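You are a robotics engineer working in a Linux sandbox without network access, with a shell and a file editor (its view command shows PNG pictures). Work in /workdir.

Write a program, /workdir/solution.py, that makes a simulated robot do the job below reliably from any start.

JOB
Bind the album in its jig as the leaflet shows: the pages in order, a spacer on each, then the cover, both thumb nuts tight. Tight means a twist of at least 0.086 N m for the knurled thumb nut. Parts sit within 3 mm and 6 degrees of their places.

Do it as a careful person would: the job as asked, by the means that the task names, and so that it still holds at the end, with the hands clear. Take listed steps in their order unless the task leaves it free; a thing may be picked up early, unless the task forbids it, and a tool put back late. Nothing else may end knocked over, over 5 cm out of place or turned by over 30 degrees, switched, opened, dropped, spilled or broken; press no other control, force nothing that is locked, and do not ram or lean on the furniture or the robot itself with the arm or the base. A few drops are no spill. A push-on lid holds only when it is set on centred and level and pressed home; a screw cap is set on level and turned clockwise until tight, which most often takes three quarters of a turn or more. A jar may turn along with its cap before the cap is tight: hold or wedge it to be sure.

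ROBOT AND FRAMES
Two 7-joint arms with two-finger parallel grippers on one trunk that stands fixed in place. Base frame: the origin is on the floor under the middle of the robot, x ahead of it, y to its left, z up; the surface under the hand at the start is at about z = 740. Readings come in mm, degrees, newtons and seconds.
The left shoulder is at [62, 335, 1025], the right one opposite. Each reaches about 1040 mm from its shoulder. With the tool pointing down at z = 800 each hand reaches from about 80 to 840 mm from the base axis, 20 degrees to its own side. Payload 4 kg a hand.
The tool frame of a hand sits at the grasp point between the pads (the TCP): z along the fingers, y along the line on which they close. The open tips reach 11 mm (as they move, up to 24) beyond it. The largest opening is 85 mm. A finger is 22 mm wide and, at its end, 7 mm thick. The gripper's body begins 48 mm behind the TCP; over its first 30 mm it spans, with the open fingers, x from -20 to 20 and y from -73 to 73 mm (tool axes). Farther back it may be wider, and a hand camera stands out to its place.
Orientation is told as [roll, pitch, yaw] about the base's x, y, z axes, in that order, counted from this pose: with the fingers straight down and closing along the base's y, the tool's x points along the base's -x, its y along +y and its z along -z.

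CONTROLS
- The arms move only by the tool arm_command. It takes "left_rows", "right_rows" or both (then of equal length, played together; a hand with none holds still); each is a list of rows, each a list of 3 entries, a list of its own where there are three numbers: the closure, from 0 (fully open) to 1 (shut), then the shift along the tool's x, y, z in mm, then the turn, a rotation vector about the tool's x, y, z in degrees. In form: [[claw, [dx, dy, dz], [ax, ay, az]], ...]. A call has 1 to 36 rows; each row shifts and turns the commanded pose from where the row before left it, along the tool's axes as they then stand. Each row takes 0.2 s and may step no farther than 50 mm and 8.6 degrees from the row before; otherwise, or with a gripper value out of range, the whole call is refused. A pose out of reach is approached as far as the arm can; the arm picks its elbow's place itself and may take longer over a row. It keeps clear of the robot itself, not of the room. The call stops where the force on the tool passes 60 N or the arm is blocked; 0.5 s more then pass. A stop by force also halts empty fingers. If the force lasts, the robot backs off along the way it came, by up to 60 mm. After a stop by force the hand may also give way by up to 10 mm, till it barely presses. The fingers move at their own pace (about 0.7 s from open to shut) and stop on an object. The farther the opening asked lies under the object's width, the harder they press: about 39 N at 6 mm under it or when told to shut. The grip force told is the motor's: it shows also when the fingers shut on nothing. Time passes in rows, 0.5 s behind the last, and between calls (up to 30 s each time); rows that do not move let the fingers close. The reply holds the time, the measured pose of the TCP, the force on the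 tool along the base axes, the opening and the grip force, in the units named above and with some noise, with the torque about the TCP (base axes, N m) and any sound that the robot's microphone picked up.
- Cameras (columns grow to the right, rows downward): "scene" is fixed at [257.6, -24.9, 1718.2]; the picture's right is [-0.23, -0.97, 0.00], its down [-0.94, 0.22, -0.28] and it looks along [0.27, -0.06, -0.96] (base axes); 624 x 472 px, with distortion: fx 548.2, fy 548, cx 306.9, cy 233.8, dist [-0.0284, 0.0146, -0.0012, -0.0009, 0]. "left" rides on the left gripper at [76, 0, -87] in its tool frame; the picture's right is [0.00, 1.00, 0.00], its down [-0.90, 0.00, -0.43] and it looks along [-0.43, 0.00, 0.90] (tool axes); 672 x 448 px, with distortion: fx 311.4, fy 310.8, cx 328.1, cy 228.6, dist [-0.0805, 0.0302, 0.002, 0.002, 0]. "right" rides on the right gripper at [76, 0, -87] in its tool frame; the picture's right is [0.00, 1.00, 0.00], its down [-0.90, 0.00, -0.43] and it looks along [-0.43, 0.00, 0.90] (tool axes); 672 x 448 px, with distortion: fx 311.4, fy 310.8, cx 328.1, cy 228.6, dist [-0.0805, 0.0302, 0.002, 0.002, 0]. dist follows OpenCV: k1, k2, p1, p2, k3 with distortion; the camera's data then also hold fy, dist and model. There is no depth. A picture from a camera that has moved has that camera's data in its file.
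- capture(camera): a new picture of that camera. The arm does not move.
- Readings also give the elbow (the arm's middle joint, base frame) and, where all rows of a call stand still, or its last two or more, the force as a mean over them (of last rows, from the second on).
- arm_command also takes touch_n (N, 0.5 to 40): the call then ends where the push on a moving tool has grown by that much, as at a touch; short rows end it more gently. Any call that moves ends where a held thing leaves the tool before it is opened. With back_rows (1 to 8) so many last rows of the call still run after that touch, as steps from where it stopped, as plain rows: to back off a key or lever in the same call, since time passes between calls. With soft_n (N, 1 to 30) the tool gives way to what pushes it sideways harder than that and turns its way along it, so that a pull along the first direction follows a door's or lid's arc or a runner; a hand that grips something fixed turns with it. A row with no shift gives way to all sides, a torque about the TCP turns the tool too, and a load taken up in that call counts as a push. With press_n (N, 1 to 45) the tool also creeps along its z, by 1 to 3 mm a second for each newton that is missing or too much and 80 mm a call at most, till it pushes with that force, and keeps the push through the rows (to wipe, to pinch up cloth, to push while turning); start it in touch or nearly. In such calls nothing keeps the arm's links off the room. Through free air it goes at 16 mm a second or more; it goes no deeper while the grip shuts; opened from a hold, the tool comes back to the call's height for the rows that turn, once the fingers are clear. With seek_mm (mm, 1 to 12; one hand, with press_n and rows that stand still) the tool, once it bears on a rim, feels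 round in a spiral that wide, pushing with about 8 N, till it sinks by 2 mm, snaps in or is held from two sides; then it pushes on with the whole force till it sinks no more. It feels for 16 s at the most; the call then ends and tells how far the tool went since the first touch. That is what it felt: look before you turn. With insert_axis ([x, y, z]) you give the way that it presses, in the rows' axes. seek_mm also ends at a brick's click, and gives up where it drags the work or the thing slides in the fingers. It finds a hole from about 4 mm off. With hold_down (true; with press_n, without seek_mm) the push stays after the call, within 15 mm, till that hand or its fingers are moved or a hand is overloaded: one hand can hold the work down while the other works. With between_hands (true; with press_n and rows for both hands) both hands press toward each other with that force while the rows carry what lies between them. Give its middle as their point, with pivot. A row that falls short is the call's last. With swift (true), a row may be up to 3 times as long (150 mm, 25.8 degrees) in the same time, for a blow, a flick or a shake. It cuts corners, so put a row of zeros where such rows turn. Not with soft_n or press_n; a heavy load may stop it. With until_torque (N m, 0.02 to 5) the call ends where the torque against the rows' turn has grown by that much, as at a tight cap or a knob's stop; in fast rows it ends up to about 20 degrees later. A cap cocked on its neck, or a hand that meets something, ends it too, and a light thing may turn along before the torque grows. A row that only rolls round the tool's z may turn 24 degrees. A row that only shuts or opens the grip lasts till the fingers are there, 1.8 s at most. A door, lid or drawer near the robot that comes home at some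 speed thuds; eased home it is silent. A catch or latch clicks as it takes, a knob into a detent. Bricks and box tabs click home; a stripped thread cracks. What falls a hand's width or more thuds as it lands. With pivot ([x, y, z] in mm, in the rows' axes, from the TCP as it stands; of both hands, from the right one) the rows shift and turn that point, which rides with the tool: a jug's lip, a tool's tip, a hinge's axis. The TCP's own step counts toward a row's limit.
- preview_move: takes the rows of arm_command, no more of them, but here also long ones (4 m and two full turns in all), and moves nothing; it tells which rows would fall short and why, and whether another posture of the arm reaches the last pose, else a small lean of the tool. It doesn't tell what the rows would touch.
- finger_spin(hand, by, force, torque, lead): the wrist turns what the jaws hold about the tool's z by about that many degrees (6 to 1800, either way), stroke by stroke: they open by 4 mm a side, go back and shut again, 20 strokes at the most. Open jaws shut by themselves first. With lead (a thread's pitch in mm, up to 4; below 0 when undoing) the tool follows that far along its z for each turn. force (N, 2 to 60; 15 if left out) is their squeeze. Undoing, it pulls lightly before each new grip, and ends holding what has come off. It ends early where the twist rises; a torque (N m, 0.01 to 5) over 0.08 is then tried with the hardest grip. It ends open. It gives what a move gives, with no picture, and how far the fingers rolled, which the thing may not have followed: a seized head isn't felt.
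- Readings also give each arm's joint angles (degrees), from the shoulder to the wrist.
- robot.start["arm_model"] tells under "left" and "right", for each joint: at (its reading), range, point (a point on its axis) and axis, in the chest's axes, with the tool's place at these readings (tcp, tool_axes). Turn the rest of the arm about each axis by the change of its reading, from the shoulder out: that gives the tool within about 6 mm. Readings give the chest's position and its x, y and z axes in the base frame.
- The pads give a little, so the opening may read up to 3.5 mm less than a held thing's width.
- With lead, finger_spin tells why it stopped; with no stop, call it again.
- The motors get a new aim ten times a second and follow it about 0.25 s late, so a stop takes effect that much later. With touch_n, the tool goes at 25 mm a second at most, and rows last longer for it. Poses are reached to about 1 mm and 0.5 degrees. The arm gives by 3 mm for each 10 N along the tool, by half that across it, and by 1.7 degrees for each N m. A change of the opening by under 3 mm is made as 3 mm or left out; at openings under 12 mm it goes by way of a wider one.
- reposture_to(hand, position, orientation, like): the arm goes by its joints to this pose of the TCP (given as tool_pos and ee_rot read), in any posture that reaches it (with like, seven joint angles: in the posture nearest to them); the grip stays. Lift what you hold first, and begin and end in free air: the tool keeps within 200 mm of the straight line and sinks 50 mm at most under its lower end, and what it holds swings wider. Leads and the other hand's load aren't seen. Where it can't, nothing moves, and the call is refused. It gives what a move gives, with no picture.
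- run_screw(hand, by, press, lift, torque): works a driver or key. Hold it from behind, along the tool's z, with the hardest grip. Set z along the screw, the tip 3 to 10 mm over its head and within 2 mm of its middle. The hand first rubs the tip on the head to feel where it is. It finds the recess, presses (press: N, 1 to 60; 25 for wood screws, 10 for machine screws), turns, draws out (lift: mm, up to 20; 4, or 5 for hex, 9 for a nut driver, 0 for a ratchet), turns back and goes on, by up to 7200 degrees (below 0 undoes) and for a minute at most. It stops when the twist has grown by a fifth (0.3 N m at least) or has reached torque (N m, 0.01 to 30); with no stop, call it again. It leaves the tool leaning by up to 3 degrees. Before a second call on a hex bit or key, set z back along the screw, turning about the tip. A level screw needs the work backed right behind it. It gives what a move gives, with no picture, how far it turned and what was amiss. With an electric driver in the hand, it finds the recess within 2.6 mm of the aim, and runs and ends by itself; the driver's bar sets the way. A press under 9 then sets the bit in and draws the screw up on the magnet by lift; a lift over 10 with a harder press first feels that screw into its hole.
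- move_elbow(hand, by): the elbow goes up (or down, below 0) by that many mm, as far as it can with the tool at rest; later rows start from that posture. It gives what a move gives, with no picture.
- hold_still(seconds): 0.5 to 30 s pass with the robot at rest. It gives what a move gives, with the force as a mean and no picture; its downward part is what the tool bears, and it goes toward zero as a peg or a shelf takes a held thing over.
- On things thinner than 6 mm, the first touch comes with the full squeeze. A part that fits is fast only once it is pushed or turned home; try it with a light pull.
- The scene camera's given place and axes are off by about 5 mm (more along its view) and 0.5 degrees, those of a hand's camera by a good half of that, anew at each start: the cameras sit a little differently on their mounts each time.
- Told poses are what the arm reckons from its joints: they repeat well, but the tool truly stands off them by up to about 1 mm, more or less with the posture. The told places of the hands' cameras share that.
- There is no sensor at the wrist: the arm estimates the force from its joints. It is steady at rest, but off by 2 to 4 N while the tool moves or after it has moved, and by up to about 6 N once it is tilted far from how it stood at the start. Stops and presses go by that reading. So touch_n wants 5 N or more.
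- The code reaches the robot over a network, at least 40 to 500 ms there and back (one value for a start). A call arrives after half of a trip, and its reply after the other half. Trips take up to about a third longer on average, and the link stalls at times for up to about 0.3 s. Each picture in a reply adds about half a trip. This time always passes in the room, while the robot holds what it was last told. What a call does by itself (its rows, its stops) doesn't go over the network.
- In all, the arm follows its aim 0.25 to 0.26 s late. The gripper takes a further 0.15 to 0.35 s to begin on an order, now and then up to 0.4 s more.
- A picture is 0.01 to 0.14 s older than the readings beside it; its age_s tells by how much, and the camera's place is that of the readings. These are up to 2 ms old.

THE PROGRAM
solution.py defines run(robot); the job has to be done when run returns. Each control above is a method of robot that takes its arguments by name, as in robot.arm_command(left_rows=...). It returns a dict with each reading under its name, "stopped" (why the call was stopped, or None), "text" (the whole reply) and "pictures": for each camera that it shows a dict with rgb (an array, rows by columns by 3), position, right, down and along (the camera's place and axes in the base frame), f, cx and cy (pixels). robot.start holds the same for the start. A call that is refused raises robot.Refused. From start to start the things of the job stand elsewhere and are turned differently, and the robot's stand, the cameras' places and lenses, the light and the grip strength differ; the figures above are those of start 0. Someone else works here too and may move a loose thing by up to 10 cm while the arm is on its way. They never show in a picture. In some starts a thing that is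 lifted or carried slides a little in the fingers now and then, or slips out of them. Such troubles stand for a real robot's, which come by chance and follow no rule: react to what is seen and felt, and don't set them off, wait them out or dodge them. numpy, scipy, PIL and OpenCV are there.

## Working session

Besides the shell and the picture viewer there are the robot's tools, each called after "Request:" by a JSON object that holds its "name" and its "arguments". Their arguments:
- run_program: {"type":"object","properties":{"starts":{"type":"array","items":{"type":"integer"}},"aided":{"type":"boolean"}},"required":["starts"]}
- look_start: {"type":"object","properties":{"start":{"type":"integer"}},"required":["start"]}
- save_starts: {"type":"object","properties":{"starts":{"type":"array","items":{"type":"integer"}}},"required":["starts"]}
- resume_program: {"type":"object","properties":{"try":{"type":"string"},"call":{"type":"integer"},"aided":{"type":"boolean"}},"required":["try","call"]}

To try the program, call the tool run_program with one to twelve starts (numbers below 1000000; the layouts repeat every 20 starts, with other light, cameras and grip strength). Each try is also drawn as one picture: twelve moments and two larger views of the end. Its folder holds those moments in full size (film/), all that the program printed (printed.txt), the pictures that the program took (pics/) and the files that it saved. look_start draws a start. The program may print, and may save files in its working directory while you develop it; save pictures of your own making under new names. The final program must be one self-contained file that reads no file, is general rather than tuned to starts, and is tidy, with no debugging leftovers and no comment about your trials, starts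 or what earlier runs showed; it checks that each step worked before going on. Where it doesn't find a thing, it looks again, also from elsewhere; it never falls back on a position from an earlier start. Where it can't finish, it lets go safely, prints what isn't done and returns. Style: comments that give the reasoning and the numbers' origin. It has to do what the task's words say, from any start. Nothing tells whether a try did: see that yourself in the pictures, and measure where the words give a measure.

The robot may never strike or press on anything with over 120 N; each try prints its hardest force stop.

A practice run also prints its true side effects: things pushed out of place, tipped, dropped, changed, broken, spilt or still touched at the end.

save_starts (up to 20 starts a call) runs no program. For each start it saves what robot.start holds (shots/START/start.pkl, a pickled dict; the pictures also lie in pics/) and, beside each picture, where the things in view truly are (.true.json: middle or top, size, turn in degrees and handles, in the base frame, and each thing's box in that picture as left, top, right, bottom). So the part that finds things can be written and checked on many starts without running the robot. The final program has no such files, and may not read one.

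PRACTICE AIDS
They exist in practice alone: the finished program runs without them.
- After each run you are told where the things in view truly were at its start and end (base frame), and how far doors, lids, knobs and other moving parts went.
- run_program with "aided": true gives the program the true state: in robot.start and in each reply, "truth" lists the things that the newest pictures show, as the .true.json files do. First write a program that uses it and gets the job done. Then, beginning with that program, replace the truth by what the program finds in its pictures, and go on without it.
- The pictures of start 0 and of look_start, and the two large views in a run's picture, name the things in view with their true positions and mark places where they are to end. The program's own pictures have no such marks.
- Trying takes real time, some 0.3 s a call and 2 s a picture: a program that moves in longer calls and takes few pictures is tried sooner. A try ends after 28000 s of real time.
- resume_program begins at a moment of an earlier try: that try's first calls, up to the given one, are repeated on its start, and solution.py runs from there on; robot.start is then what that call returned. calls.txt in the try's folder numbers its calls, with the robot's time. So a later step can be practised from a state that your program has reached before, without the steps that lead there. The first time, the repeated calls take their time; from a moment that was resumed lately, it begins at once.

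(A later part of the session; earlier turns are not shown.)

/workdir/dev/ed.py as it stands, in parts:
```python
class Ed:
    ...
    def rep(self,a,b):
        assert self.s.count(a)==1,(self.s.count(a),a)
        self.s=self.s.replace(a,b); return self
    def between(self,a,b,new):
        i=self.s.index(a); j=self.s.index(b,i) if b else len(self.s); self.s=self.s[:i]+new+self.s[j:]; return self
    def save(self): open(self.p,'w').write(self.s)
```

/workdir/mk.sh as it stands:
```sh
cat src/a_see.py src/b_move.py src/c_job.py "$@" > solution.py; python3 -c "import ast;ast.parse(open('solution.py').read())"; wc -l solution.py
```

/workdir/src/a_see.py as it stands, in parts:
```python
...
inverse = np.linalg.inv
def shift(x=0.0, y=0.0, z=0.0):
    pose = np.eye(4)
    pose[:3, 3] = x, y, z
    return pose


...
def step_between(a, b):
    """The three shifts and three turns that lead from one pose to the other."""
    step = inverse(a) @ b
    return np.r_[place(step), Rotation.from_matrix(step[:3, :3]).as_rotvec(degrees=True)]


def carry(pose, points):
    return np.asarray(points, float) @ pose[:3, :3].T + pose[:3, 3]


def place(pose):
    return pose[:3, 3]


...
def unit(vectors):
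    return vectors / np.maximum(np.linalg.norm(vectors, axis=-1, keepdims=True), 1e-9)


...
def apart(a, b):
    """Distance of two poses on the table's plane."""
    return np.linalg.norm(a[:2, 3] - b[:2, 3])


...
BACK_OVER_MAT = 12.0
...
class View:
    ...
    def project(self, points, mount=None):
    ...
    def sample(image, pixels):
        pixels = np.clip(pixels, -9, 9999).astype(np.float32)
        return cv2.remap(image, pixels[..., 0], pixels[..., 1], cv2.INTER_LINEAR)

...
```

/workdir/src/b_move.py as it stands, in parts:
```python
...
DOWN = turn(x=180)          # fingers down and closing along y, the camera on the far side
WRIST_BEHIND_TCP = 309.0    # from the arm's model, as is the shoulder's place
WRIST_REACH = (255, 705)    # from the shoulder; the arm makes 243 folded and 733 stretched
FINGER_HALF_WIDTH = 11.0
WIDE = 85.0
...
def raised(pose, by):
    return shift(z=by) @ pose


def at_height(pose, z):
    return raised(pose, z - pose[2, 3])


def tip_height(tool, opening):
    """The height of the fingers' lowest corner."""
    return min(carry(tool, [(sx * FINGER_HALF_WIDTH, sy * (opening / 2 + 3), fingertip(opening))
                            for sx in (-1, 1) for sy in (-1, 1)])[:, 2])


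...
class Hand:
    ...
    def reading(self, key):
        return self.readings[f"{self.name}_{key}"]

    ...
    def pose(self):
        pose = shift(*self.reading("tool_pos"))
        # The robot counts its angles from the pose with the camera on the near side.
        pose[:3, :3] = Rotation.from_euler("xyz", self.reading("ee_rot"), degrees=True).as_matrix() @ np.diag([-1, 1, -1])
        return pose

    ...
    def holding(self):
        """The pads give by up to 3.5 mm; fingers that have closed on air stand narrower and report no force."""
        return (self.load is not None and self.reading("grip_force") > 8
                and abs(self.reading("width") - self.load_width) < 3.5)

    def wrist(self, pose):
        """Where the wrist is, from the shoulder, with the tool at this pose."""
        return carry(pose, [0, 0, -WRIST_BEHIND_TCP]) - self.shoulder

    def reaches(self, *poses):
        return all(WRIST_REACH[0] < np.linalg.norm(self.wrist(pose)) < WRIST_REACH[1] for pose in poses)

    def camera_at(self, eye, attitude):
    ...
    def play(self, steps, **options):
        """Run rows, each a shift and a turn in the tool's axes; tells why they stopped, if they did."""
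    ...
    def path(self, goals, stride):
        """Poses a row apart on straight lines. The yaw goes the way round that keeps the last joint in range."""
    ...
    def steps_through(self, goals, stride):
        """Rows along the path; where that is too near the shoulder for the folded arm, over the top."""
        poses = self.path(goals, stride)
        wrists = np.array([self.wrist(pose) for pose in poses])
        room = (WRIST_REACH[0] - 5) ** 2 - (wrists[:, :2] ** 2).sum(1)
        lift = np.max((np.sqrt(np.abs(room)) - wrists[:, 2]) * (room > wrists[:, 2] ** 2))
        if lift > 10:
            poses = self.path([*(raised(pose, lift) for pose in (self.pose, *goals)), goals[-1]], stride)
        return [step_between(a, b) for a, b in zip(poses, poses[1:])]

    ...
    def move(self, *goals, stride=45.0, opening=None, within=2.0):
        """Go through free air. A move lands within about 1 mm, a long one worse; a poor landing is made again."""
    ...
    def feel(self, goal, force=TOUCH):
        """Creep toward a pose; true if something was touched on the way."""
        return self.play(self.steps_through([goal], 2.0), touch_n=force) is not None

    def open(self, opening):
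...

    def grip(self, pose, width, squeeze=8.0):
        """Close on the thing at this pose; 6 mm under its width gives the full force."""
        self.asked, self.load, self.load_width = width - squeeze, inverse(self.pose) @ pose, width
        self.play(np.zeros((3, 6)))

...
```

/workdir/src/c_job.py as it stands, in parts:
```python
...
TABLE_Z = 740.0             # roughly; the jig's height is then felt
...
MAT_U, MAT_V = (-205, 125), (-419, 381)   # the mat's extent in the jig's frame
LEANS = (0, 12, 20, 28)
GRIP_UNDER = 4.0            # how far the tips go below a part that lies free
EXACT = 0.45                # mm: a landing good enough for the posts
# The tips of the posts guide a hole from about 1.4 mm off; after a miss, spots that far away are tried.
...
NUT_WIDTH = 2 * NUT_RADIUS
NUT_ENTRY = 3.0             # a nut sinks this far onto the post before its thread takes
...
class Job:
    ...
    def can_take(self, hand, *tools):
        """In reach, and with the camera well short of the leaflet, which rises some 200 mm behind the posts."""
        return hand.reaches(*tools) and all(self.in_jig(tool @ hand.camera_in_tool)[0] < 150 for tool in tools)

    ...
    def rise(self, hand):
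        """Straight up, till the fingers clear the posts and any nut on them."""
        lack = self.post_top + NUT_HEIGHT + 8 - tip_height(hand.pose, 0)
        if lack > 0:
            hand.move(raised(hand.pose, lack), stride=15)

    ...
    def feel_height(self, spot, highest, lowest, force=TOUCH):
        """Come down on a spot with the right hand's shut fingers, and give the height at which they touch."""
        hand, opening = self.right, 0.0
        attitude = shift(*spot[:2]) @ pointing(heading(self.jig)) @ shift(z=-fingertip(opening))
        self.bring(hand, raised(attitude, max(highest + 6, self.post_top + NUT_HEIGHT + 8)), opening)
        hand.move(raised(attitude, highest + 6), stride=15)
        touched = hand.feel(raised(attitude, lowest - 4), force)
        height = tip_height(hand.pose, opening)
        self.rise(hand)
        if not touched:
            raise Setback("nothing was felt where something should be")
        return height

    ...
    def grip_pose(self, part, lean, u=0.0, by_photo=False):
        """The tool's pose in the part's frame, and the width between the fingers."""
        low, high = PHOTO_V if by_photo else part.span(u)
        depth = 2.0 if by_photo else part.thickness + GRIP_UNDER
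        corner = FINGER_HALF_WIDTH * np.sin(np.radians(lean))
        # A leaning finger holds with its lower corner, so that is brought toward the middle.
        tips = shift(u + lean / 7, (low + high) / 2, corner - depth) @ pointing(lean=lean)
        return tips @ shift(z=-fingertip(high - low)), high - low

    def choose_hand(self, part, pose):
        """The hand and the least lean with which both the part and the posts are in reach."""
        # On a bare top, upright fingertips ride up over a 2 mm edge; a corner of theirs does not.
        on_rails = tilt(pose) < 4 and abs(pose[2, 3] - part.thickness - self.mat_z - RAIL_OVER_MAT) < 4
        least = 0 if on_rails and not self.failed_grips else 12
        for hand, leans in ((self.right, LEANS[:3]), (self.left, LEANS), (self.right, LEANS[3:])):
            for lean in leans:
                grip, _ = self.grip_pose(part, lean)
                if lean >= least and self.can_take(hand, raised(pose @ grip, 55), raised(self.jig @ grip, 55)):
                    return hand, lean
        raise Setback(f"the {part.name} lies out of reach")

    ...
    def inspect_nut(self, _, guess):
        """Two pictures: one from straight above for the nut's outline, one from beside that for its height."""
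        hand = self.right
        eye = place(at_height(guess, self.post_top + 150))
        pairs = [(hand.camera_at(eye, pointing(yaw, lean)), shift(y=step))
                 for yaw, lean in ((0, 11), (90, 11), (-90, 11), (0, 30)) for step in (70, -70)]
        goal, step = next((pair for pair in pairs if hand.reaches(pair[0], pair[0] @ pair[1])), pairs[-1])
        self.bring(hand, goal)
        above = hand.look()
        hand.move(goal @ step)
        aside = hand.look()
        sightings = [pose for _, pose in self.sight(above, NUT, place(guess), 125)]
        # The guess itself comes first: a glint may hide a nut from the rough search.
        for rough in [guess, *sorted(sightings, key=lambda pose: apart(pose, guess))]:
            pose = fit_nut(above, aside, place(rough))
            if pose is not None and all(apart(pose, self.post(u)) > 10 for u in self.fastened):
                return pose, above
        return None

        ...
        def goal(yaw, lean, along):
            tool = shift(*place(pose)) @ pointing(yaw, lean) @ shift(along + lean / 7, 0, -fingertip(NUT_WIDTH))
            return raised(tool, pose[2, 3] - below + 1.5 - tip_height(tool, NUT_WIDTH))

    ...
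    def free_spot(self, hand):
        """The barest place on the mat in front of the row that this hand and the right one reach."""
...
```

```bash
cd /workdir; sed -n 381,800p src/c_job.py
```

```text
            yaws, shifts, below = (yaw, yaw - 180), (0, -6, 6), NUT_RADIUS
        elif tilt(pose) > 90:
            yaws, leans = (TIPPING_YAW, 0, -90, 180), (-15,)
        else:
            yaws = (0, 30, -30, 60, -60, 90)
        floor = ("mat", "plate") if self.floor_under(place(pose)) == self.mat_z else ("wood", "cream")

        def goal(yaw, lean, along):
            tool = shift(*place(pose)) @ pointing(yaw, lean) @ shift(along + lean / 7, 0, -fingertip(NUT_WIDTH))
            return raised(tool, pose[2, 3] - below + 1.5 - tip_height(tool, NUT_WIDTH))

        costs = {}
        for option in product(yaws, leans, shifts):
            tool, (yaw, lean, along) = goal(*option), option
            if self.can_take(hand, tool, raised(tool, 60)):
                costs[option] = (self.clutter(view, tool, NUT_WIDTH + 10, floor) + self.failed_grips.count(option)
                                 + 0.02 * yaws.index(yaw) + 0.3 * leans.index(lean) + 0.005 * abs(along))
        if not costs:
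            raise Setback("a nut lies out of reach")
        choice = min(costs, key=costs.get)
        self.failed_grips.append(choice)
        self.close_in(hand, goal(*choice), pose, NUT_WIDTH, pose[2, 3] + below)
        self.failed_grips.pop()
        hand.load[1, 3] = 0   # the fingers have centred it
        self.rise(hand)
        return choice[1]

    def gauge_nut(self):
        """Note where the held nut is: a touch on the cover gives its height, a picture then the rest."""
        hand = self.right
        standing = level(carry(self.jig, (0, 0, 0))) @ pointing(STROKE_YAW) @ shift(*-place(hand.load))
        standing = raised(standing, self.stack_top + NUT_HEIGHT / 2 - self.jig[2, 3])
        hand.move(at_height(standing, hand.pose[2, 3]), stride=35)
        hand.move(raised(standing, 8), stride=15)
        if not hand.feel(raised(standing, -6)):
            raise Setback("the held nut does not meet the cover")
        view = hand.look()
        blob = view.brass_blob(place(at_height(view.tool @ hand.load, self.stack_top + NUT_HEIGHT / 2)))
        if blob is None:
            raise Setback("the nut is not seen in the hand")
        hand.load = inverse(view.tool) @ level(blob.middle)
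        hand.load[1, 3] = 0

    def set_nut_on_post(self, u):
        """Lower the held nut till it has sunk over the post's tip; gives the height of its foot."""
        hand = self.right
        for aim in AIMS:
            self.gauge_nut()
            on_tip = self.post(u) @ shift(*aim, NUT_HEIGHT / 2) @ pointing(STROKE_YAW) @ shift(*-place(hand.load))
            above = raised(on_tip, 4)
            hand.move(at_height(hand.pose, above[2, 3]), stride=15)
            hand.move(above, stride=15, within=EXACT)
            touched = hand.feel(raised(on_tip, -NUT_ENTRY - 4))
            sunk = on_tip[2, 3] - hand.pose[2, 3]
            if touched and sunk > NUT_ENTRY / 2:
                return self.post_top - sunk
            hand.move(above, stride=10)
        raise Setback("the nut does not go onto the post")

    def round_nut(self, u, foot):
        """Bring the open fingers round the nut on this post, with the wrist wound back for a stroke."""
        hand = self.right
        goal = at_height(self.post(u), foot + 2 + fingertip(NUT_WIDTH)) @ pointing(STROKE_YAW)
        if apart(hand.pose, goal) > 4 or hand.pose[2, 3] > goal[2, 3] + 4:
            self.rise(hand)
            self.bring(hand, at_height(goal, self.post_top + NUT_HEIGHT + 35), NUT_WIDTH + 10)
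        else:
            # A row that only rolls may be long, so the way back is rolled first.
            hand.play([(0, 0, 0, 0, 0, -20)] * int((STROKE_YAW - tool_yaw(hand.pose)) % 360 // 20))
        hand.move(goal, stride=12, within=EXACT)

    def run_down(self, u, foot):
        """Long strokes of the wrist bring a nut whose foot is at this height to within a turn of the cover."""
        hand = self.right
        advance = STROKE / 360 * THREAD_PITCH
        rows = int(STROKE / 20)
        while foot - advance > self.stack_top + 0.4:
            if not hand.holding:
                self.round_nut(u, foot)
                hand.grip(at_height(self.post(u), foot + NUT_HEIGHT / 2), NUT_WIDTH, squeeze=4)
            if hand.play([(0, 0, advance / rows, 0, 0, STROKE / rows)] * rows):
                raise Setback("a stroke on the nut was stopped")
            foot -= advance
            hand.open(NUT_WIDTH + 10)
        hand.open(NUT_WIDTH + 10)

    def tighten(self, u):
        """The robot's own strokes are slow, but they feel the twist well."""
        hand = self.right
        for _ in range(8):
            self.round_nut(u, self.stack_top + 0.5)
            stopped = hand.note(self.robot.finger_spin(hand=hand.name, by=180, force=18, torque=TIGHT, lead=THREAD_PITCH))
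            hand.open(NUT_WIDTH + 10)
            if stopped and "torque" in stopped:
                self.rise(hand)
                return True
        raise Setback("the nut does not come tight")

    def nut_foot(self, u):
        """The height of the foot of the nut on this post, felt on its top."""
        return self.feel_height(place(self.post(u)), self.post_top + NUT_HEIGHT, self.stack_top + NUT_HEIGHT) - NUT_HEIGHT

    def fasten(self, u):
        """One go at getting a nut tight on this post; true once it is."""
        pose, view = self.locate(NUT)
        if tilt(pose) < 45 and apart(pose, self.post(u)) < 3:
            foot = self.nut_foot(u)
        else:
            lean = self.pick_nut(pose, view)
            if tilt(pose) > 45:
                # Let go at this lean, it falls a quarter turn on: from its cap to its side, from there to an end.
                self.lay_down(self.right, pointing(TIPPING_YAW, 55))
                return False
            if lean:
                self.lay_down(self.right, pointing(0, lean))   # where it can be taken upright
                return False
            foot = self.set_nut_on_post(u)
        self.last_seen = at_height(self.post(u), foot + NUT_HEIGHT / 2)
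        self.run_down(u, foot)
        self.tighten(u)
        # A cocked nut resists too, but it stands high.
        if self.nut_foot(u) > self.stack_top + 1.5:
            raise Setback("the nut is not down on the cover")
        self.fastened.append(u)
        return True

    # ---- the whole

    def free_spot(self, hand):
        """The barest place on the mat in front of the row that this hand and the right one reach."""
        patch = np.array([(u, v, 0) for u in range(-60, 61, 6) for v in range(-45, 46, 6)])

        def bareness(spot):
            pixels = [view.project(carry(spot, patch))[None] for view in self.overviews]
            return np.max([view.sample(view.likeness["mat"], p) > 0.1 for view, p in zip(self.overviews, pixels)], 0).mean()

        spots = [self.jig @ shift(MAT_U[0] + 70, v, -BACK_OVER_MAT) for v in range(-240, 241, 40)]
        return max((spot for spot in spots if all(h.reaches(spot @ raised(DOWN, 90)) for h in (hand, self.right))),
                   key=lambda spot: bareness(spot) - apart(spot, hand.pose) / 20000)

    def lay_down(self, hand, attitude):
        """Set the load on a free spot, with the tool in this attitude, and let go."""
        self.rise(hand)
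        down = shift(*(place(self.free_spot(hand)) - place(attitude))) @ attitude
        down = raised(down, self.mat_z - tip_height(down, hand.load_width))
        hand.move(at_height(down, hand.pose[2, 3]), stride=35)
        hand.move(raised(down, 15), stride=15)
        hand.feel(raised(down, -1))
        self.last_seen = hand.pose @ hand.load
        hand.open(hand.load_width + 10)
        self.rise(hand)

    def withdraw(self):
        """Make ready for a new try: hands up, arms in a good posture, and what is held laid down."""
        for hand in (self.left, self.right):
            if hand.load is not None:
                load = hand.pose @ hand.load
                on_posts = load[2, 3] < self.post_top + 3 and min(apart(load, self.post(u)) for u in (-POST_U, 0, POST_U)) < 2
                if on_posts or not hand.holding:
                    self.last_seen = at_height(load, self.mat_z + RAIL_OVER_MAT)
                    hand.open(hand.load_width + 10)
            if hand.astray:
                hand.take_posture()
            if hand.load is not None:
                self.lay_down(hand, hand.pose)
            if self.jig is not None:
                self.rise(hand)

    def insist(self, step, *subject):
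        """Repeat a step, each time from a fresh look, till it is seen to be done."""
        self.last_seen, self.failed_grips = None, []
        for _ in range(TRIES):
            try:
                self.withdraw()
                if step(*subject):
                    return
            except (Setback, self.robot.Refused) as setback:
                print(f"Trying again: {setback}.")
        raise Setback("a step failed too often")

    def bind(self):
        self.insist(self.find_jig)
        for part in LEAFLET_ORDER:
            self.insist(self.stack, part)
        for u in (POST_U, -POST_U):
            self.insist(self.fasten, u)
        self.insist(self.tighten, self.fastened[0])   # the second nut may have eased the first

    def leave(self):
        """Let go of everything and lift both hands clear, whatever has gone before."""
        with suppress(Setback, self.robot.Refused):
            self.withdraw()
        for hand in (self.left, self.right):
            with suppress(Setback, self.robot.Refused):
                hand.open(hand.reading("width") + 10)
                hand.move(at_height(hand.pose, max(hand.pose[2, 3], TABLE_Z + 220)))


def run(robot):
    job = Job(robot)
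    try:
        job.bind()
        print("The album is bound.")
    except Setback as reason:
        undone = [part.name for part in LEAFLET_ORDER[len(job.stacked):]] + ["thumb nut"] * (2 - len(job.fastened))
        print(f"Stopped, as {reason}. Not done: {', '.join(undone) or 'the last check of the first nut'}.")
    finally:
        job.leave()
```

Request:
{"name": "resume_program", "arguments": {"try": "021_start106", "call": 342}}

```text
start 106: the program ran to its end; ended at 588 s after 28 calls; force stops 0; side effects: none; picture: runs/022_start106/film.png
truly, at the start (base frame, mm): pink album page middle [670.0, -302.0, 760.0], turned -88.0 degrees; spacer strip middle [670.0, 117.0, 759.0], turned -90.0 degrees; green album page middle [670.0, 191.0, 760.0], turned -92.0 degrees; spacer strip middle [670.0, 270.0, 759.0], turned -90.0 degrees; yellow album page middle [670.0, 44.0, 760.0], turned -89.0 degrees; spacer strip middle [670.0, -378.0, 759.0], turned -90.0 degrees; front cover middle [670.0, -205.0, 759.0], turned -91.0 degrees; knurled thumb nut middle [583.0, 78.0, 754.0], turned -156.0 degrees; knurled thumb nut middle [501.0, -237.0, 754.0], turned -41.0 degrees; album project board middle [630.0, -80.0, 750.0], turned -90.0 degrees; back cover middle [670.0, -80.0, 771.0], turned -90.0 degrees
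truly, at the end (base frame, mm): pink album page middle [671.0, -83.0, 762.0], turned -89.0 degrees; spacer strip middle [671.0, -59.0, 763.0], turned -90.0 degrees; green album page middle [671.0, -83.0, 767.0], turned -89.0 degrees; spacer strip middle [670.0, -60.0, 773.0], turned -90.0 degrees; yellow album page middle [671.0, -82.0, 772.0], turned -90.0 degrees; spacer strip middle [671.0, -59.0, 768.0], turned -90.0 degrees; front cover middle [671.0, -79.0, 776.0], turned -90.0 degrees; knurled thumb nut middle [707.0, -60.0, 786.0], turned 115.0 degrees; back cover middle [671.0, -79.0, 771.0], turned -90.0 degrees; album project board middle [630.0, -80.0, 750.0], turned -90.0 degrees; album leaflet middle [930.0, 15.0, 873.0], turned -95.0 degrees
 0.17, -0.11] [15, 72, -34, 30, 33, 83, 118]
fix 0.88 t 547.2 [706.8 -59.7 809.2] yaw 150.1 28.0 0.1 [0.0, -1.3, 0.5] [0.29, -0.06, -0.15] [16, 72, -34, 30, 33, 83, 118]
fix 0.69 t 548.4 [706.5 -59.9 808.2] yaw 149.6 28.0 0.1 [0.2, -0.6, 0.9] [0.08, 0.16, -0.02] [16, 72, -34, 30, 32, 82, 118]
open t 549.4 [706.6 -59.9 808.4] yaw 149.6 28.0 0.1 [0.2, -0.9, 1.0] [0.13, 0.16, -0.01] [16, 72, -34, 30, 32, 82, 118]
grip 8 t 551.0 [707.3 -59.9 808.6] yaw 149.6 17.9 15.3 [-0.2, -0.8, 0.8] [0.05, 0.03, -0.19] [16, 72, -34, 30, 32, 83, 118]
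later t 552.0 [707.3 -59.9 808.6] yaw 149.6 17.9 15.6 [-0.3, -0.9, 0.7] [0.08, 0.02, -0.19] [16, 72, -34, 30, 32, 83, 118]
stroke t 556.5 [707.2 -60.3 808.3] yaw -90.3 17.1 14.0 [-0.6, -0.3, 2.3] [-0.15, 0.09, -0.04] [32, 72, 43, 32, -40, 85, -101]
open t 557.9 [707.2 -60.3 808.2] yaw -90.3 27.7 0.0 [0.3, -0.4, 2.0] [-0.09, 0.1, -0.09] [32, 72, 42, 32, -40, 85, -101]
back t 562.4 [707.4 -60.7 808.2] yaw 150.0 27.7 0.1 [0.5, 0.1, 1.2] [-0.27, -0.05, -0.06] [14, 74, -44, 30, 42, 84, 116]
still t 563.4 [707.2 -60.3 808.2] yaw 149.7 27.7 0.1 [0.5, -0.3, 0.7] [-0.21, -0.04, -0.13] [14, 74, -43, 30, 42, 84, 116]
fix 0.39 t 564.6 [707.2 -60.2 808.3] yaw 149.7 27.7 0.0 [0.5, -0.2, 0.8] [-0.23, -0.05, -0.14] [14, 74, -43, 30, 42, 84, 116]
fix 0.77 t 565.8 [707.2 -59.9 807.2] yaw 150.2 27.7 0.0 [0.2, 0.0, 0.7] [-0.04, 0.02, 0.06] [14, 74, -43, 28, 41, 85, 117]
open t 566.8 [707.3 -59.8 807.4] yaw 150.2 27.7 0.2 [0.2, -0.2, 0.5] [-0.02, 0.01, 0.06] [14, 74, -43, 28, 41, 85, 117]
grip 2 t 572.8 [707.1 -59.9 807.4] yaw 150.2 18.5 4.0 [-0.1, -0.8, 0.5] [0.01, 0.09, 0.09] [14, 74, -43, 28, 41, 85, 117]
later t 573.9 [707.1 -59.9 807.4] yaw 150.2 18.5 4.6 [-0.3, -1.0, 0.4] [0.04, 0.06, 0.09] [14, 74, -43, 28, 41, 85, 117]
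stroke t 578.4 [706.8 -60.  807.2] yaw -90.1 17.1 3.2 [-0.6, -0.3, 1.7] [0.05, 0.1, -0.08] [33, 72, 46, 32, -44, 86, -100]
open t 579.8 [706.8 -60.  807.3] yaw -90.0 28.0 0.0 [0.2, 0.0, 1.8] [0.08, 0.12, -0.08] [32, 72, 46, 32, -44, 86, -100]
back t 584.4 [707.4 -59.9 807.8] yaw 150.4 28.0 0.1 [-0.3, 0.1, 1.1] [-0.13, -0.16, -0.13] [14, 74, -43, 29, 42, 85, 116]
still t 585.4 [707.6 -60.  807.9] yaw 150.3 28.0 0.1 [-0.2, 0.2, 1.2] [-0.14, -0.13, -0.13] [14, 74, -43, 29, 42, 85, 116]
fix 0.60 t 586.6 [706.7 -59.7 807.2] yaw 149.8 28.0 0.1 [-0.2, 0.8, 1.1] [-0.07, -0.19, 0.0] [14, 74, -43, 30, 42, 84, 116]
fix 0.65 t 587.8 [706.7 -59.8 807. ] yaw 149.8 28.0 0.0 [-0.2, 0.7, 1.0] [-0.04, -0.19, 0.0] [14, 74, -43, 30, 42, 84, 116]
```

```bash
cd /workdir; cat runs/022_start106/printed.txt; tail -60 runs/021_start106/trace.txt | cut -c1-220
```

```text
start t 531.1 [707.1 -60.1 809. ] yaw 149.9 28.3 0.1 [-0.9, 0.6, 1.8] [-0.07, -0.14, -0.18] [15, 73, -40, 30, 38, 84, 117]
open t 532.2 [707.2 -60.2 809.3] yaw 149.9 28.3 0.0 [-0.7, 0.7, 1.9] [-0.08, -0.1, -0.19] [15, 73, -40, 30, 38, 84, 117]
grip 4 t 533.6 [707.1 -60.4 809.3] yaw 149.9 17.1 4.6 [-0.4, 0.7, 1.9] [-0.22, -0.13, -0.17] [14, 73, -40, 30, 38, 84, 117]
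later t 534.6 [707.1 -60.4 809.3] yaw 149.9 17.1 4.9 [-0.5, 0.7, 1.9] [-0.24, -0.15, -0.17] [14, 73, -40, 30, 38, 84, 117]
stroke t 539.1 [706.9 -60.8 809.5] yaw -90.2 17.1 5.3 [-1.2, -0.4, 0.5] [-0.02, -0.1, -0.16] [33, 72, 49, 33, -46, 86, -99]
open t 540.5 [707.  -60.8 809.6] yaw -89.6 28.0 0.0 [-0.4, -0.2, 0.7] [0.1, -0.13, -0.16] [33, 72, 49, 32, -46, 86, -99]
back t 545.0 [707.1 -61.  809.3] yaw 150.3 28.0 0.0 [0.7, -1.5, 0.5] [0.19, 0.17, -0.11] [15, 72, -34, 30, 33, 83, 118]
still t 546.0 [707.  -60.9 809. ] yaw 150.1 28.0 0.1 [0.6, -1.2, 0.4] [0.14, 0.17, -0.11] [15, 72, -34, 30, 33, 83, 118]
fix 0.88 t 547.2 [706.8 -59.7 809.2] yaw 150.1 28.0 0.1 [0.0, -1.3, 0.5] [0.29, -0.06, -0.15] [16, 72, -34, 30, 33, 83, 118]
fix 0.69 t 548.4 [706.5 -59.9 808.2] yaw 149.6 28.0 0.1 [0.2, -0.6, 0.9] [0.08, 0.16, -0.02] [16, 72, -34, 30, 32, 82, 118]
open t 549.4 [706.6 -59.9 808.4] yaw 149.6 28.0 0.1 [0.2, -0.9, 1.0] [0.13, 0.16, -0.01] [16, 72, -34, 30, 32, 82, 118]
grip 8 t 551.0 [707.3 -59.9 808.6] yaw 149.6 17.9 15.3 [-0.2, -0.8, 0.8] [0.05, 0.03, -0.19] [16, 72, -34, 30, 32, 83, 118]
later t 552.0 [707.3 -59.9 808.6] yaw 149.6 17.9 15.6 [-0.3, -0.9, 0.7] [0.08, 0.02, -0.19] [16, 72, -34, 30, 32, 83, 118]
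stroke t 556.5 [707.2 -60.3 808.3] yaw -90.3 17.1 14.0 [-0.6, -0.3, 2.3] [-0.15, 0.09, -0.04] [32, 72, 43, 32, -40, 85, -101]
open t 557.9 [707.2 -60.3 808.2] yaw -90.3 27.7 0.0 [0.3, -0.4, 2.0] [-0.09, 0.1, -0.09] [32, 72, 42, 32, -40, 85, -101]
back t 562.4 [707.4 -60.7 808.2] yaw 150.0 27.7 0.1 [0.5, 0.1, 1.2] [-0.27, -0.05, -0.06] [14, 74, -44, 30, 42, 84, 116]
still t 563.4 [707.2 -60.3 808.2] yaw 149.7 27.7 0.1 [0.5, -0.3, 0.7] [-0.21, -0.04, -0.13] [14, 74, -43, 30, 42, 84, 116]
fix 0.39 t 564.6 [707.2 -60.2 808.3] yaw 149.7 27.7 0.0 [0.5, -0.2, 0.8] [-0.23, -0.05, -0.14] [14, 74, -43, 30, 42, 84, 116]
fix 0.77 t 565.8 [707.2 -59.9 807.2] yaw 150.2 27.7 0.0 [0.2, 0.0, 0.7] [-0.04, 0.02, 0.06] [14, 74, -43, 28, 41, 85, 117]
open t 566.8 [707.3 -59.8 807.4] yaw 150.2 27.7 0.2 [0.2, -0.2, 0.5] [-0.02, 0.01, 0.06] [14, 74, -43, 28, 41, 85, 117]
grip 2 t 572.8 [707.1 -59.9 807.4] yaw 150.2 18.5 4.0 [-0.1, -0.8, 0.5] [0.01, 0.09, 0.09] [14, 74, -43, 28, 41, 85, 117]
later t 573.9 [707.1 -59.9 807.4] yaw 150.2 18.5 4.6 [-0.3, -1.0, 0.4] [0.04, 0.06, 0.09] [14, 74, -43, 28, 41, 85, 117]
stroke t 578.4 [706.8 -60.  807.2] yaw -90.1 17.1 3.2 [-0.6, -0.3, 1.7] [0.05, 0.1, -0.08] [33, 72, 46, 32, -44, 86, -100]
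open t 579.8 [706.8 -60.  807.3] yaw -90.0 28.0 0.0 [0.2, 0.0, 1.8] [0.08, 0.12, -0.08] [32, 72, 46, 32, -44, 86, -100]
back t 584.4 [707.4 -59.9 807.8] yaw 150.4 28.0 0.1 [-0.3, 0.1, 1.1] [-0.13, -0.16, -0.13] [14, 74, -43, 29, 42, 85, 116]
still t 585.4 [707.6 -60.  807.9] yaw 150.3 28.0 0.1 [-0.2, 0.2, 1.2] [-0.14, -0.13, -0.13] [14, 74, -43, 29, 42, 85, 116]
fix 0.60 t 586.6 [706.7 -59.7 807.2] yaw 149.8 28.0 0.1 [-0.2, 0.8, 1.1] [-0.07, -0.19, 0.0] [14, 74, -43, 30, 42, 84, 116]
fix 0.65 t 587.8 [706.7 -59.8 807. ] yaw 149.8 28.0 0.0 [-0.2, 0.7, 1.0] [-0.04, -0.19, 0.0] [14, 74, -43, 30, 42, 84, 116]
664 run_down RAISED the fingers do not hold it
664 fasten RAISED the fingers do not hold it
   look 65 right [39, 51, 26, 71, -19, 52, -14]
   look 66 right [33, 48, 24, 78, -19, 48, -6]
   blob [705.48 -60.48 757.87] 23.9 22.1 -175
   blob [705.55 -45.14 757.87] 26.0 22.9 86
   blob [706.28 -60.23 789.25] 19.6 18.0 -177
   blob [706.26 -60.16 789.25] 21.0 18.8 87
674 inspect_nut (nut [706.31 -60.18 757.87  -0.     0.     0.  ]) -> ([706.29 -60.23 789.39   0.     0.     0.  ])
   stop right stopped in row 9 (right hand): the force on the tool changed by as much as was asked; the  [706.3, -60.4, 817.5] [-0.4, 0.3, 3.2] [-0.07, -0.12, -0.24] 0.0
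681 feel_height ([706.31 -60.18 785.88] 797.87 789.87) -> 793.48
698 run_down RAISED the fingers do not hold it
698 fasten RAISED the fingers do not hold it
   look 67 right [43, 52, 32, 71, -26, 54, -9]
   look 68 right [37, 49, 31, 78, -26, 49, -2]
   blob [705.51 -60.96 757.87] 23.8 22.1 -177
   blob [705.42 -45.44 757.87] 26.5 22.9 85
   blob [706.43 -60.61 789.3 ] 19.6 18.0 -177
   blob [706.2  -60.68 789.3 ] 21.6 18.7 86
707 inspect_nut (nut [706.32 -60.15 757.87   0.09  -0.05   0.  ]) -> ([706.43 -60.61 789.17   0.     0.     0.  ])
   stop right stopped in row 10 (right hand): the force on the tool changed by as much as was asked; the [706.4, -59.4, 817.7] [0.4, 0.2, 2.7] [-0.03, -0.05, 0.15] 0.0
714 feel_height ([706.31 -60.18 785.88] 797.87 789.87) -> 793.63
727 run_down RAISED the fingers do not hold it
727 fasten RAISED the fingers do not hold it
   look 69 right [45, 54, 38, 71, -32, 55, -6]
   look 70 right [40, 50, 36, 78, -32, 51, 2]
   blob [705.93 -60.42 757.87] 23.8 22.2 -177
   blob [705.65 -45.71 757.87] 26.5 22.8 87
   blob [706.61 -60.21 788.31] 19.7 18.1 -176
   blob [706.49 -60.21 788.31] 21.9 18.7 87
736 inspect_nut (nut [706.31 -60.28 757.87   0.    -0.    -0.5 ]) -> ([706.61 -60.21 788.31   0.     0.     0.  ])
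   stop right stopped in row 8 (right hand): the force on the tool changed by as much as was asked; the  [706.6, -59.9, 817.6] [0.2, 0.0, 3.5] [-0.07, 0.01, 0.16] 0.0
743 feel_height ([706.31 -60.18 785.88] 797.87 789.87) -> 793.57
756 run_down RAISED the fingers do not hold it
756 fasten RAISED the fingers do not hold it
   look 71 right [48, 55, 44, 71, -37, 57, -3]
   look 72 right [43, 52, 43, 79, -38, 53, 6]
   blob [706.58 -60.33 757.87] 23.8 22.2 -176
   blob [706.06 -45.02 757.87] 26.2 22.7 89
   blob [707.07 -59.9  788.68] 19.6 18.1 -174
   blob [706.65 -59.92 788.68] 21.4 18.8 89
765 inspect_nut (nut [706.21 -60.08 757.87   0.     0.    -0.  ]) -> ([707.07 -59.9  788.64   0.     0.     0.  ])
   stop right stopped in row 9 (right hand): the force on the tool changed by as much as was asked; the  [706.8, -60.6, 817.7] [-0.5, -0.7, 1.9] [-0.09, -0.06, 0.04] 0.0
772 feel_height ([706.31 -60.18 785.88] 797.87 789.87) -> 793.66
787 run_down RAISED the fingers do not hold it
787 fasten RAISED the fingers do not hold it
   look 73 right [49, 57, 49, 71, -42, 59, 0]
   look 74 right [45, 53, 48, 79, -43, 55, 9]
   blob [706.14 -60.31 757.87] 23.6 22.2 -174
   blob [706.16 -45.28 757.87] 26.5 22.8 83
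   blob [706.98 -60.16 788.77] 19.5 18.0 -176
   blob [706.72 -60.15 788.77] 21.8 18.6 85
796 inspect_nut (nut [706.31 -60.18 757.87   0.     0.    -0.  ]) -> ([706.98 -60.16 788.79   0.     0.     0.  ])
   stop right stopped in row 9 (right hand): the force on the tool changed by as much as was asked; the  [706.5, -59.5, 817.7] [1.3, 1.2, 3.0] [-0.14, 0.15, 0.01] 0.0
803 feel_height ([706.31 -60.18 785.88] 797.87 789.87) -> 793.59
820 run_down RAISED the fingers do not hold it
820 fasten RAISED the fingers do not hold it
   MOVE FAILED the right arm did not get there (out of reach) goal [ 706.    -60.6   960.    -46.27 -173.88   -0.19] at [703.4  -61.5  956.3   46.33 173.53   0.48] miss 4.6 [22.9, 69.9, 27.9, 1.3, -27.7, 108.5, 127.8]
832 leave  -> None
real s 966.8065285682678
```

```bash
cd /workdir; cat dev/ed.py; grep -h "   look" runs/021_start109/trace.txt runs/021_start106/trace.txt | awk '{$1="";print}' | tr -d ' ' | tr '\n' ' ' | cut -c1-5500
```

```text
class Ed:
    def __init__(self,p): self.p=p; self.s=open(p).read()
    def rep(self,a,b):
        assert self.s.count(a)==1,(self.s.count(a),a)
        self.s=self.s.replace(a,b); return self
    def between(self,a,b,new):
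        i=self.s.index(a); j=self.s.index(b,i) if b else len(self.s); self.s=self.s[:i]+new+self.s[j:]; return self
    def save(self): open(self.p,'w').write(self.s)
0right[14,5,-24,93,15,67,-41] 1right[12,42,-20,90,18,51,-38] 2right[26,40,4,91,-3,49,-111] 3right[-1,49,-44,90,38,58,36] 4right[-20,-4,-20,116,-2,53,1] 5right[31,28,-41,82,34,72,-77] 6right[-26,42,-37,100,32,49,-26] 7right[-25,44,-36,101,34,47,-26] 8right[4,47,-34,92,31,51,-49] 9right[3,45,-34,92,30,53,-48] 10right[27,56,-30,65,27,66,-58] 11right[27,57,-31,66,28,64,-58] 12right[7,47,-32,90,29,52,-49] 13right[12,37,-25,103,36,38,-59] 14right[36,62,-28,48,25,75,-57] 15right[36,63,-28,50,26,72,-60] 16right[5,46,-31,92,29,50,-47] 17right[5,46,-31,92,28,50,-46] 18right[10,36,-25,104,35,36,-56] 19right[-33,41,-34,98,28,50,-12] 20right[-33,43,-33,99,30,48,-14] 21right[8,46,-30,90,27,51,-48] 22right[12,37,-26,102,35,38,-58] 23right[21,50,-29,76,25,60,-53] 24right[20,52,-29,78,27,57,-53] 25right[6,46,-30,92,28,50,-46] 26right[10,36,-24,104,34,37,-55] 27right[48,64,-20,42,30,70,-66] 28right[48,65,-21,44,32,69,-67] 29right[15,39,-22,104,37,34,-61] 30right[13,36,-24,102,34,38,-57] 31right[-10,40,-31,99,26,48,-32] 32right[-9,42,-28,100,27,45,-34] 33right[7,45,-28,92,27,49,-46] 34right[11,35,-24,104,34,38,-56] 35right[-53,36,-70,138,44,33,39] 36right[-47,42,-66,126,44,40,43] 37right[-99,-38,-99,140,-66,41,48] 38right[-88,-44,-99,133,-64,46,31] 39right[-51,32,-38,120,14,38,95] 40right[-44,38,-36,108,15,44,92] 41right[-6,18,0,138,-5,14,11] 42right[-27,20,-7,135,-7,15,27] 43right[5,48,-36,91,34,52,97] 44right[-57,23,-41,138,38,18,-16] 45right[-72,28,-45,131,37,23,-2] 46right[-59,24,-43,138,42,19,-20] 47right[-73,29,-47,131,40,24,-5] 48right[-79,51,-77,126,50,53,62] 49right[-69,54,-74,114,49,58,63] 50right[-8,64,-68,90,62,71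,78] 0right[12,6,-26,92,16,67,-42] 1right[16,60,-20,49,18,72,-32] 2right[22,59,-2,49,2,72,-114] 3right[11,64,-37,48,34,76,52] 4right[-9,17,-22,94,11,56,-17] 5right[39,44,-21,49,27,80,-57] 6right[-8,55,-24,64,22,65,-16] 7right[-7,56,-23,65,22,63,-15] 8right[15,63,-21,48,20,72,-31] 9right[14,61,-22,49,21,73,-32] 10right[38,63,-11,45,27,60,-53] 11right[38,64,-12,46,29,58,-55] 12right[21,50,-13,77,31,39,-50] 13right[21,51,-13,77,30,40,-50] 14right[19,52,-15,67,22,53,-39] 15right[20,52,-14,66,21,53,-39] 16left[34,64,-8,43,16,64,-42] 17left[29,57,-10,52,17,63,-40] 18left[8,47,-11,78,16,45,-26] 19left[7,49,-12,80,18,42,-25] 20left[35,65,-8,41,15,64,-42] 21right[18,51,-13,69,20,52,-36] 22right[17,51,-14,69,20,51,-36] 23right[18,51,-12,69,18,51,-35] 24right[19,51,-10,69,17,51,-35] 25right[20,51,-8,69,15,51,-34] 26right[21,51,-7,69,13,50,-32] 27right[-7,52,-6,64,6,64,1] 28right[-7,54,-6,65,6,62,1] 29right[22,62,-4,46,3,73,-26] 30right[25,51,-2,66,9,52,-31] 31right[35,60,0,49,8,61,-38] 32right[34,61,0,50,8,59,-37] 33right[23,52,-2,69,8,48,-29] 34right[24,50,-2,68,8,51,-29] 35right[24,50,-1,68,8,51,-29] 36left[4,45,-4,82,6,41,-11] 37left[4,46,-4,83,6,39,-10] 38left[36,62,2,47,5,62,-37] 39right[26,51,-2,66,9,53,-32] 40right[25,51,-2,66,9,53,-31] 41right[26,50,-2,66,8,53,-31] 42right[9,54,-5,61,4,65,-14] 43right[10,55,-4,62,4,63,-15] 44right[20,60,-4,51,3,69,-23] 45right[24,50,-1,68,7,51,-28] 46right[24,50,0,68,7,52,-28] 47right[24,50,0,68,6,52,-28] 48right[46,48,3,75,7,50,-49] 49right[41,42,2,86,8,43,-44] 50right[47,47,3,75,7,49,-49] 51right[41,42,3,87,8,43,-44] 52right[53,57,4,55,6,62,-53] 53right[49,49,4,72,6,52,-50] 54right[55,50,5,71,6,53,-55] 55right[50,43,5,84,6,46,-51] 56right[14,66,-30,47,28,73,114] 57right[22,50,-10,70,16,51,-37] 58right[15,47,-10,77,16,47,-31] 59right[27,50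,1,70,6,51,-30] 60right[20,46,0,78,6,46,-24] 61right[32,50,10,70,-4,51,-24] 62right[25,46,9,78,-4,46,-18] 63right[36,50,18,70,-12,51,-19] 64right[30,47,17,78,-12,46,-12] 65right[39,51,26,71,-19,52,-14] 66right[33,48,24,78,-19,48,-6] 67right[43,52,32,71,-26,54,-9] 68right[37,49,31,78,-26,49,-2] 69right[45,54,38,71,-32,55,-6] 70right[40,50,36,78,-32,51,2] 71right[48,55,44,71,-37,57,-3] 72right[43,52,43,79,-38,53,6] 73right[49,57,49,71,-42,59,0] 74right[45,53,48,79,-43,55,9] 
```

```bash
cd /workdir; cp -r src dev/src_021; cat > dev/p1.py <<'EOF'
import sys; sys.path.insert(0,'dev')
from ed import Ed
e=Ed('src/b_move.py')
e.rep('''WRIST_REACH = (255, 705)    # from the shoulder; the arm makes 243 folded and 733 stretched
''','''# The wrist gets from 243 to 733 mm from the shoulder. Nearly folded, the arm is apt to
# swing into another posture, so it comes that near only where it must.
FOLDED, NEAR, FAR = 255.0, 300.0, 705.0
''')
e.rep('''        """The pads give by up to 3.5 mm; fingers that have closed on air stand narrower and report no force."""
        return (self.load is not None and self.reading("grip_force") > 8
                and abs(self.reading("width") - self.load_width) < 3.5)
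''','''        """The pads give by up to 3.5 mm; fingers that have closed on air stand narrower."""
        return self.load is not None and abs(self.reading("width") - self.load_width) < 3.5

    @property
    def twisted(self):
        """Has one of the joints that roll the shoulder, the upper arm or the forearm wandered off?"""
        return np.abs(self.reading("joint angles")[0:6:2]).max() > 90
''')
e.rep('''    def reaches(self, *poses):
        return all(WRIST_REACH[0] < np.linalg.norm(self.wrist(pose)) < WRIST_REACH[1] for pose in poses)
''','''    def reaches(self, *poses, near=NEAR):
        return all(near < np.linalg.norm(self.wrist(pose)) < FAR for pose in poses)
''')
e.between('''        """Rows along the path; where''','''        return [step_between(a, b) for a, b in zip(poses, poses[1:])]''','''        """Rows along the path, which is bent outward where it would pass close by the shoulder."""
        poses = self.path(goals, stride)
        wrists = np.array([self.wrist(pose) for pose in poses])
        near = min(NEAR, *np.linalg.norm(wrists[[0, -1]], axis=1)) - 10
        out = wrists * [1, 1, 0]
        lack = np.sqrt(np.maximum(near ** 2 - wrists[:, 2] ** 2, 0)) - np.linalg.norm(out, axis=1)
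        bends = unit(out) * np.maximum(lack, 0)[:, None]
        poses = self.path([shift(*bend) @ pose for bend, pose in zip(bends[1:], poses[1:])], stride)
''')
e.rep('''        """Creep toward a pose; true if something was touched on the way."""
        return self.play(self.steps_through([goal], 2.0), touch_n=force) is not None
''','''        """Creep down toward a pose; true if something was touched on the way.

        The arm lags, so a touch in the last few millimetres shows only as a shortfall.
        """
        stopped = self.play(self.steps_through([goal], 2.0), touch_n=force)
        return stopped is not None or self.pose[2, 3] > goal[2, 3] + 2
''')
e.rep('''    def grip(self, pose, width, squeeze=8.0):
        """Close on the thing at this pose; 6 mm under its width gives the full force."""
        self.asked, self.load, self.load_width = width - squeeze, inverse(self.pose) @ pose, width
''','''    def grip(self, pose, width):
        """Close on the thing at this pose; from 6 mm under its width on, the fingers press with their full force."""
        self.asked, self.load, self.load_width = width - 8, inverse(self.pose) @ pose, width
''')
e.save()
e=Ed('src/c_job.py')
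e.rep('''        return hand.reaches(*tools) and all(''','''        return hand.reaches(*tools, near=FOLDED) and all(''')
e.rep('raised(attitude, lowest - 4), force)','raised(attitude, lowest - OVERTRAVEL), force)')
e.rep('''EXACT = 0.45 ''','''OVERTRAVEL = 8.0            # how far a touch is aimed beyond its mark: the arm lags and gives
EXACT = 0.45 ''')
e.rep('hand.feel(raised(standing, -6))','hand.feel(raised(standing, -OVERTRAVEL))')
e.rep('raised(on_tip, -NUT_ENTRY - 4)','raised(on_tip, -NUT_ENTRY - OVERTRAVEL)')
e.rep(', NUT_WIDTH, squeeze=4)',', NUT_WIDTH)')
e.rep('hand.move(goal, stride=12, within=EXACT)','hand.move(goal, stride=12, within=1.0)')
e.rep('corner = FINGER_HALF_WIDTH * np.sin(np.radians(lean))','corner = FINGER_HALF_WIDTH * np.sin(np.radians(abs(lean)))')
e.rep('''(self.right, LEANS[3:])):''','''(self.right, (*LEANS[3:], -12))):''')
e.rep('if lean >= least and','if abs(lean) >= least and')
e.rep('((0, 11), (90, 11), (-90, 11), (0, 30)) for step','((0, 11), (90, 11), (150, 11), (0, 30)) for step')
e.rep('if hand.astray:\n','if hand.astray or hand.twisted:\n')
e.between('''    def free_spot(self, hand):''','''        hand.move(at_height(down, hand.pose[2, 3]), stride=35)''','''    def free_spot(self, hand, attitude):
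        """The barest place on the mat in front of the row that this hand reaches so, and the right one upright."""
        patch = np.array([(u, v, 0) for u in range(-60, 61, 6) for v in range(-45, 46, 6)])

        def worth(spot):
            bare = [view.sample(view.likeness["mat"], view.project(carry(spot, patch))[None]) > 0.1 for view in self.overviews]
            over = shift(*place(raised(spot, 30)))
            return np.max(bare, 0).mean() + hand.reaches(over @ attitude) + self.right.reaches(over @ DOWN) - apart(spot, hand.pose) / 20000

        return place(max((self.jig @ shift(MAT_U[0] + 70, v, -BACK_OVER_MAT) for v in range(-240, 241, 40)), key=worth))

    def lay_down(self, hand, attitude):
        """Set the load on a free spot, with the tool in this attitude, and let go."""
        self.rise(hand)
        attitude = shift(*-place(attitude)) @ attitude
        down = shift(*self.free_spot(hand, attitude)) @ attitude
        down = raised(down, self.mat_z - tip_height(down, hand.load_width))
''')
e.rep('''                hand.move(at_height(hand.pose, max(hand.pose[2, 3], TABLE_Z + 220)))
''','''                hand.move(raised(hand.pose, 60), hand.park)
''')
e.save()
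EOF
python3 dev/p1.py && sh mk.sh dev/debug.py
```

```text
1367 solution.py
```

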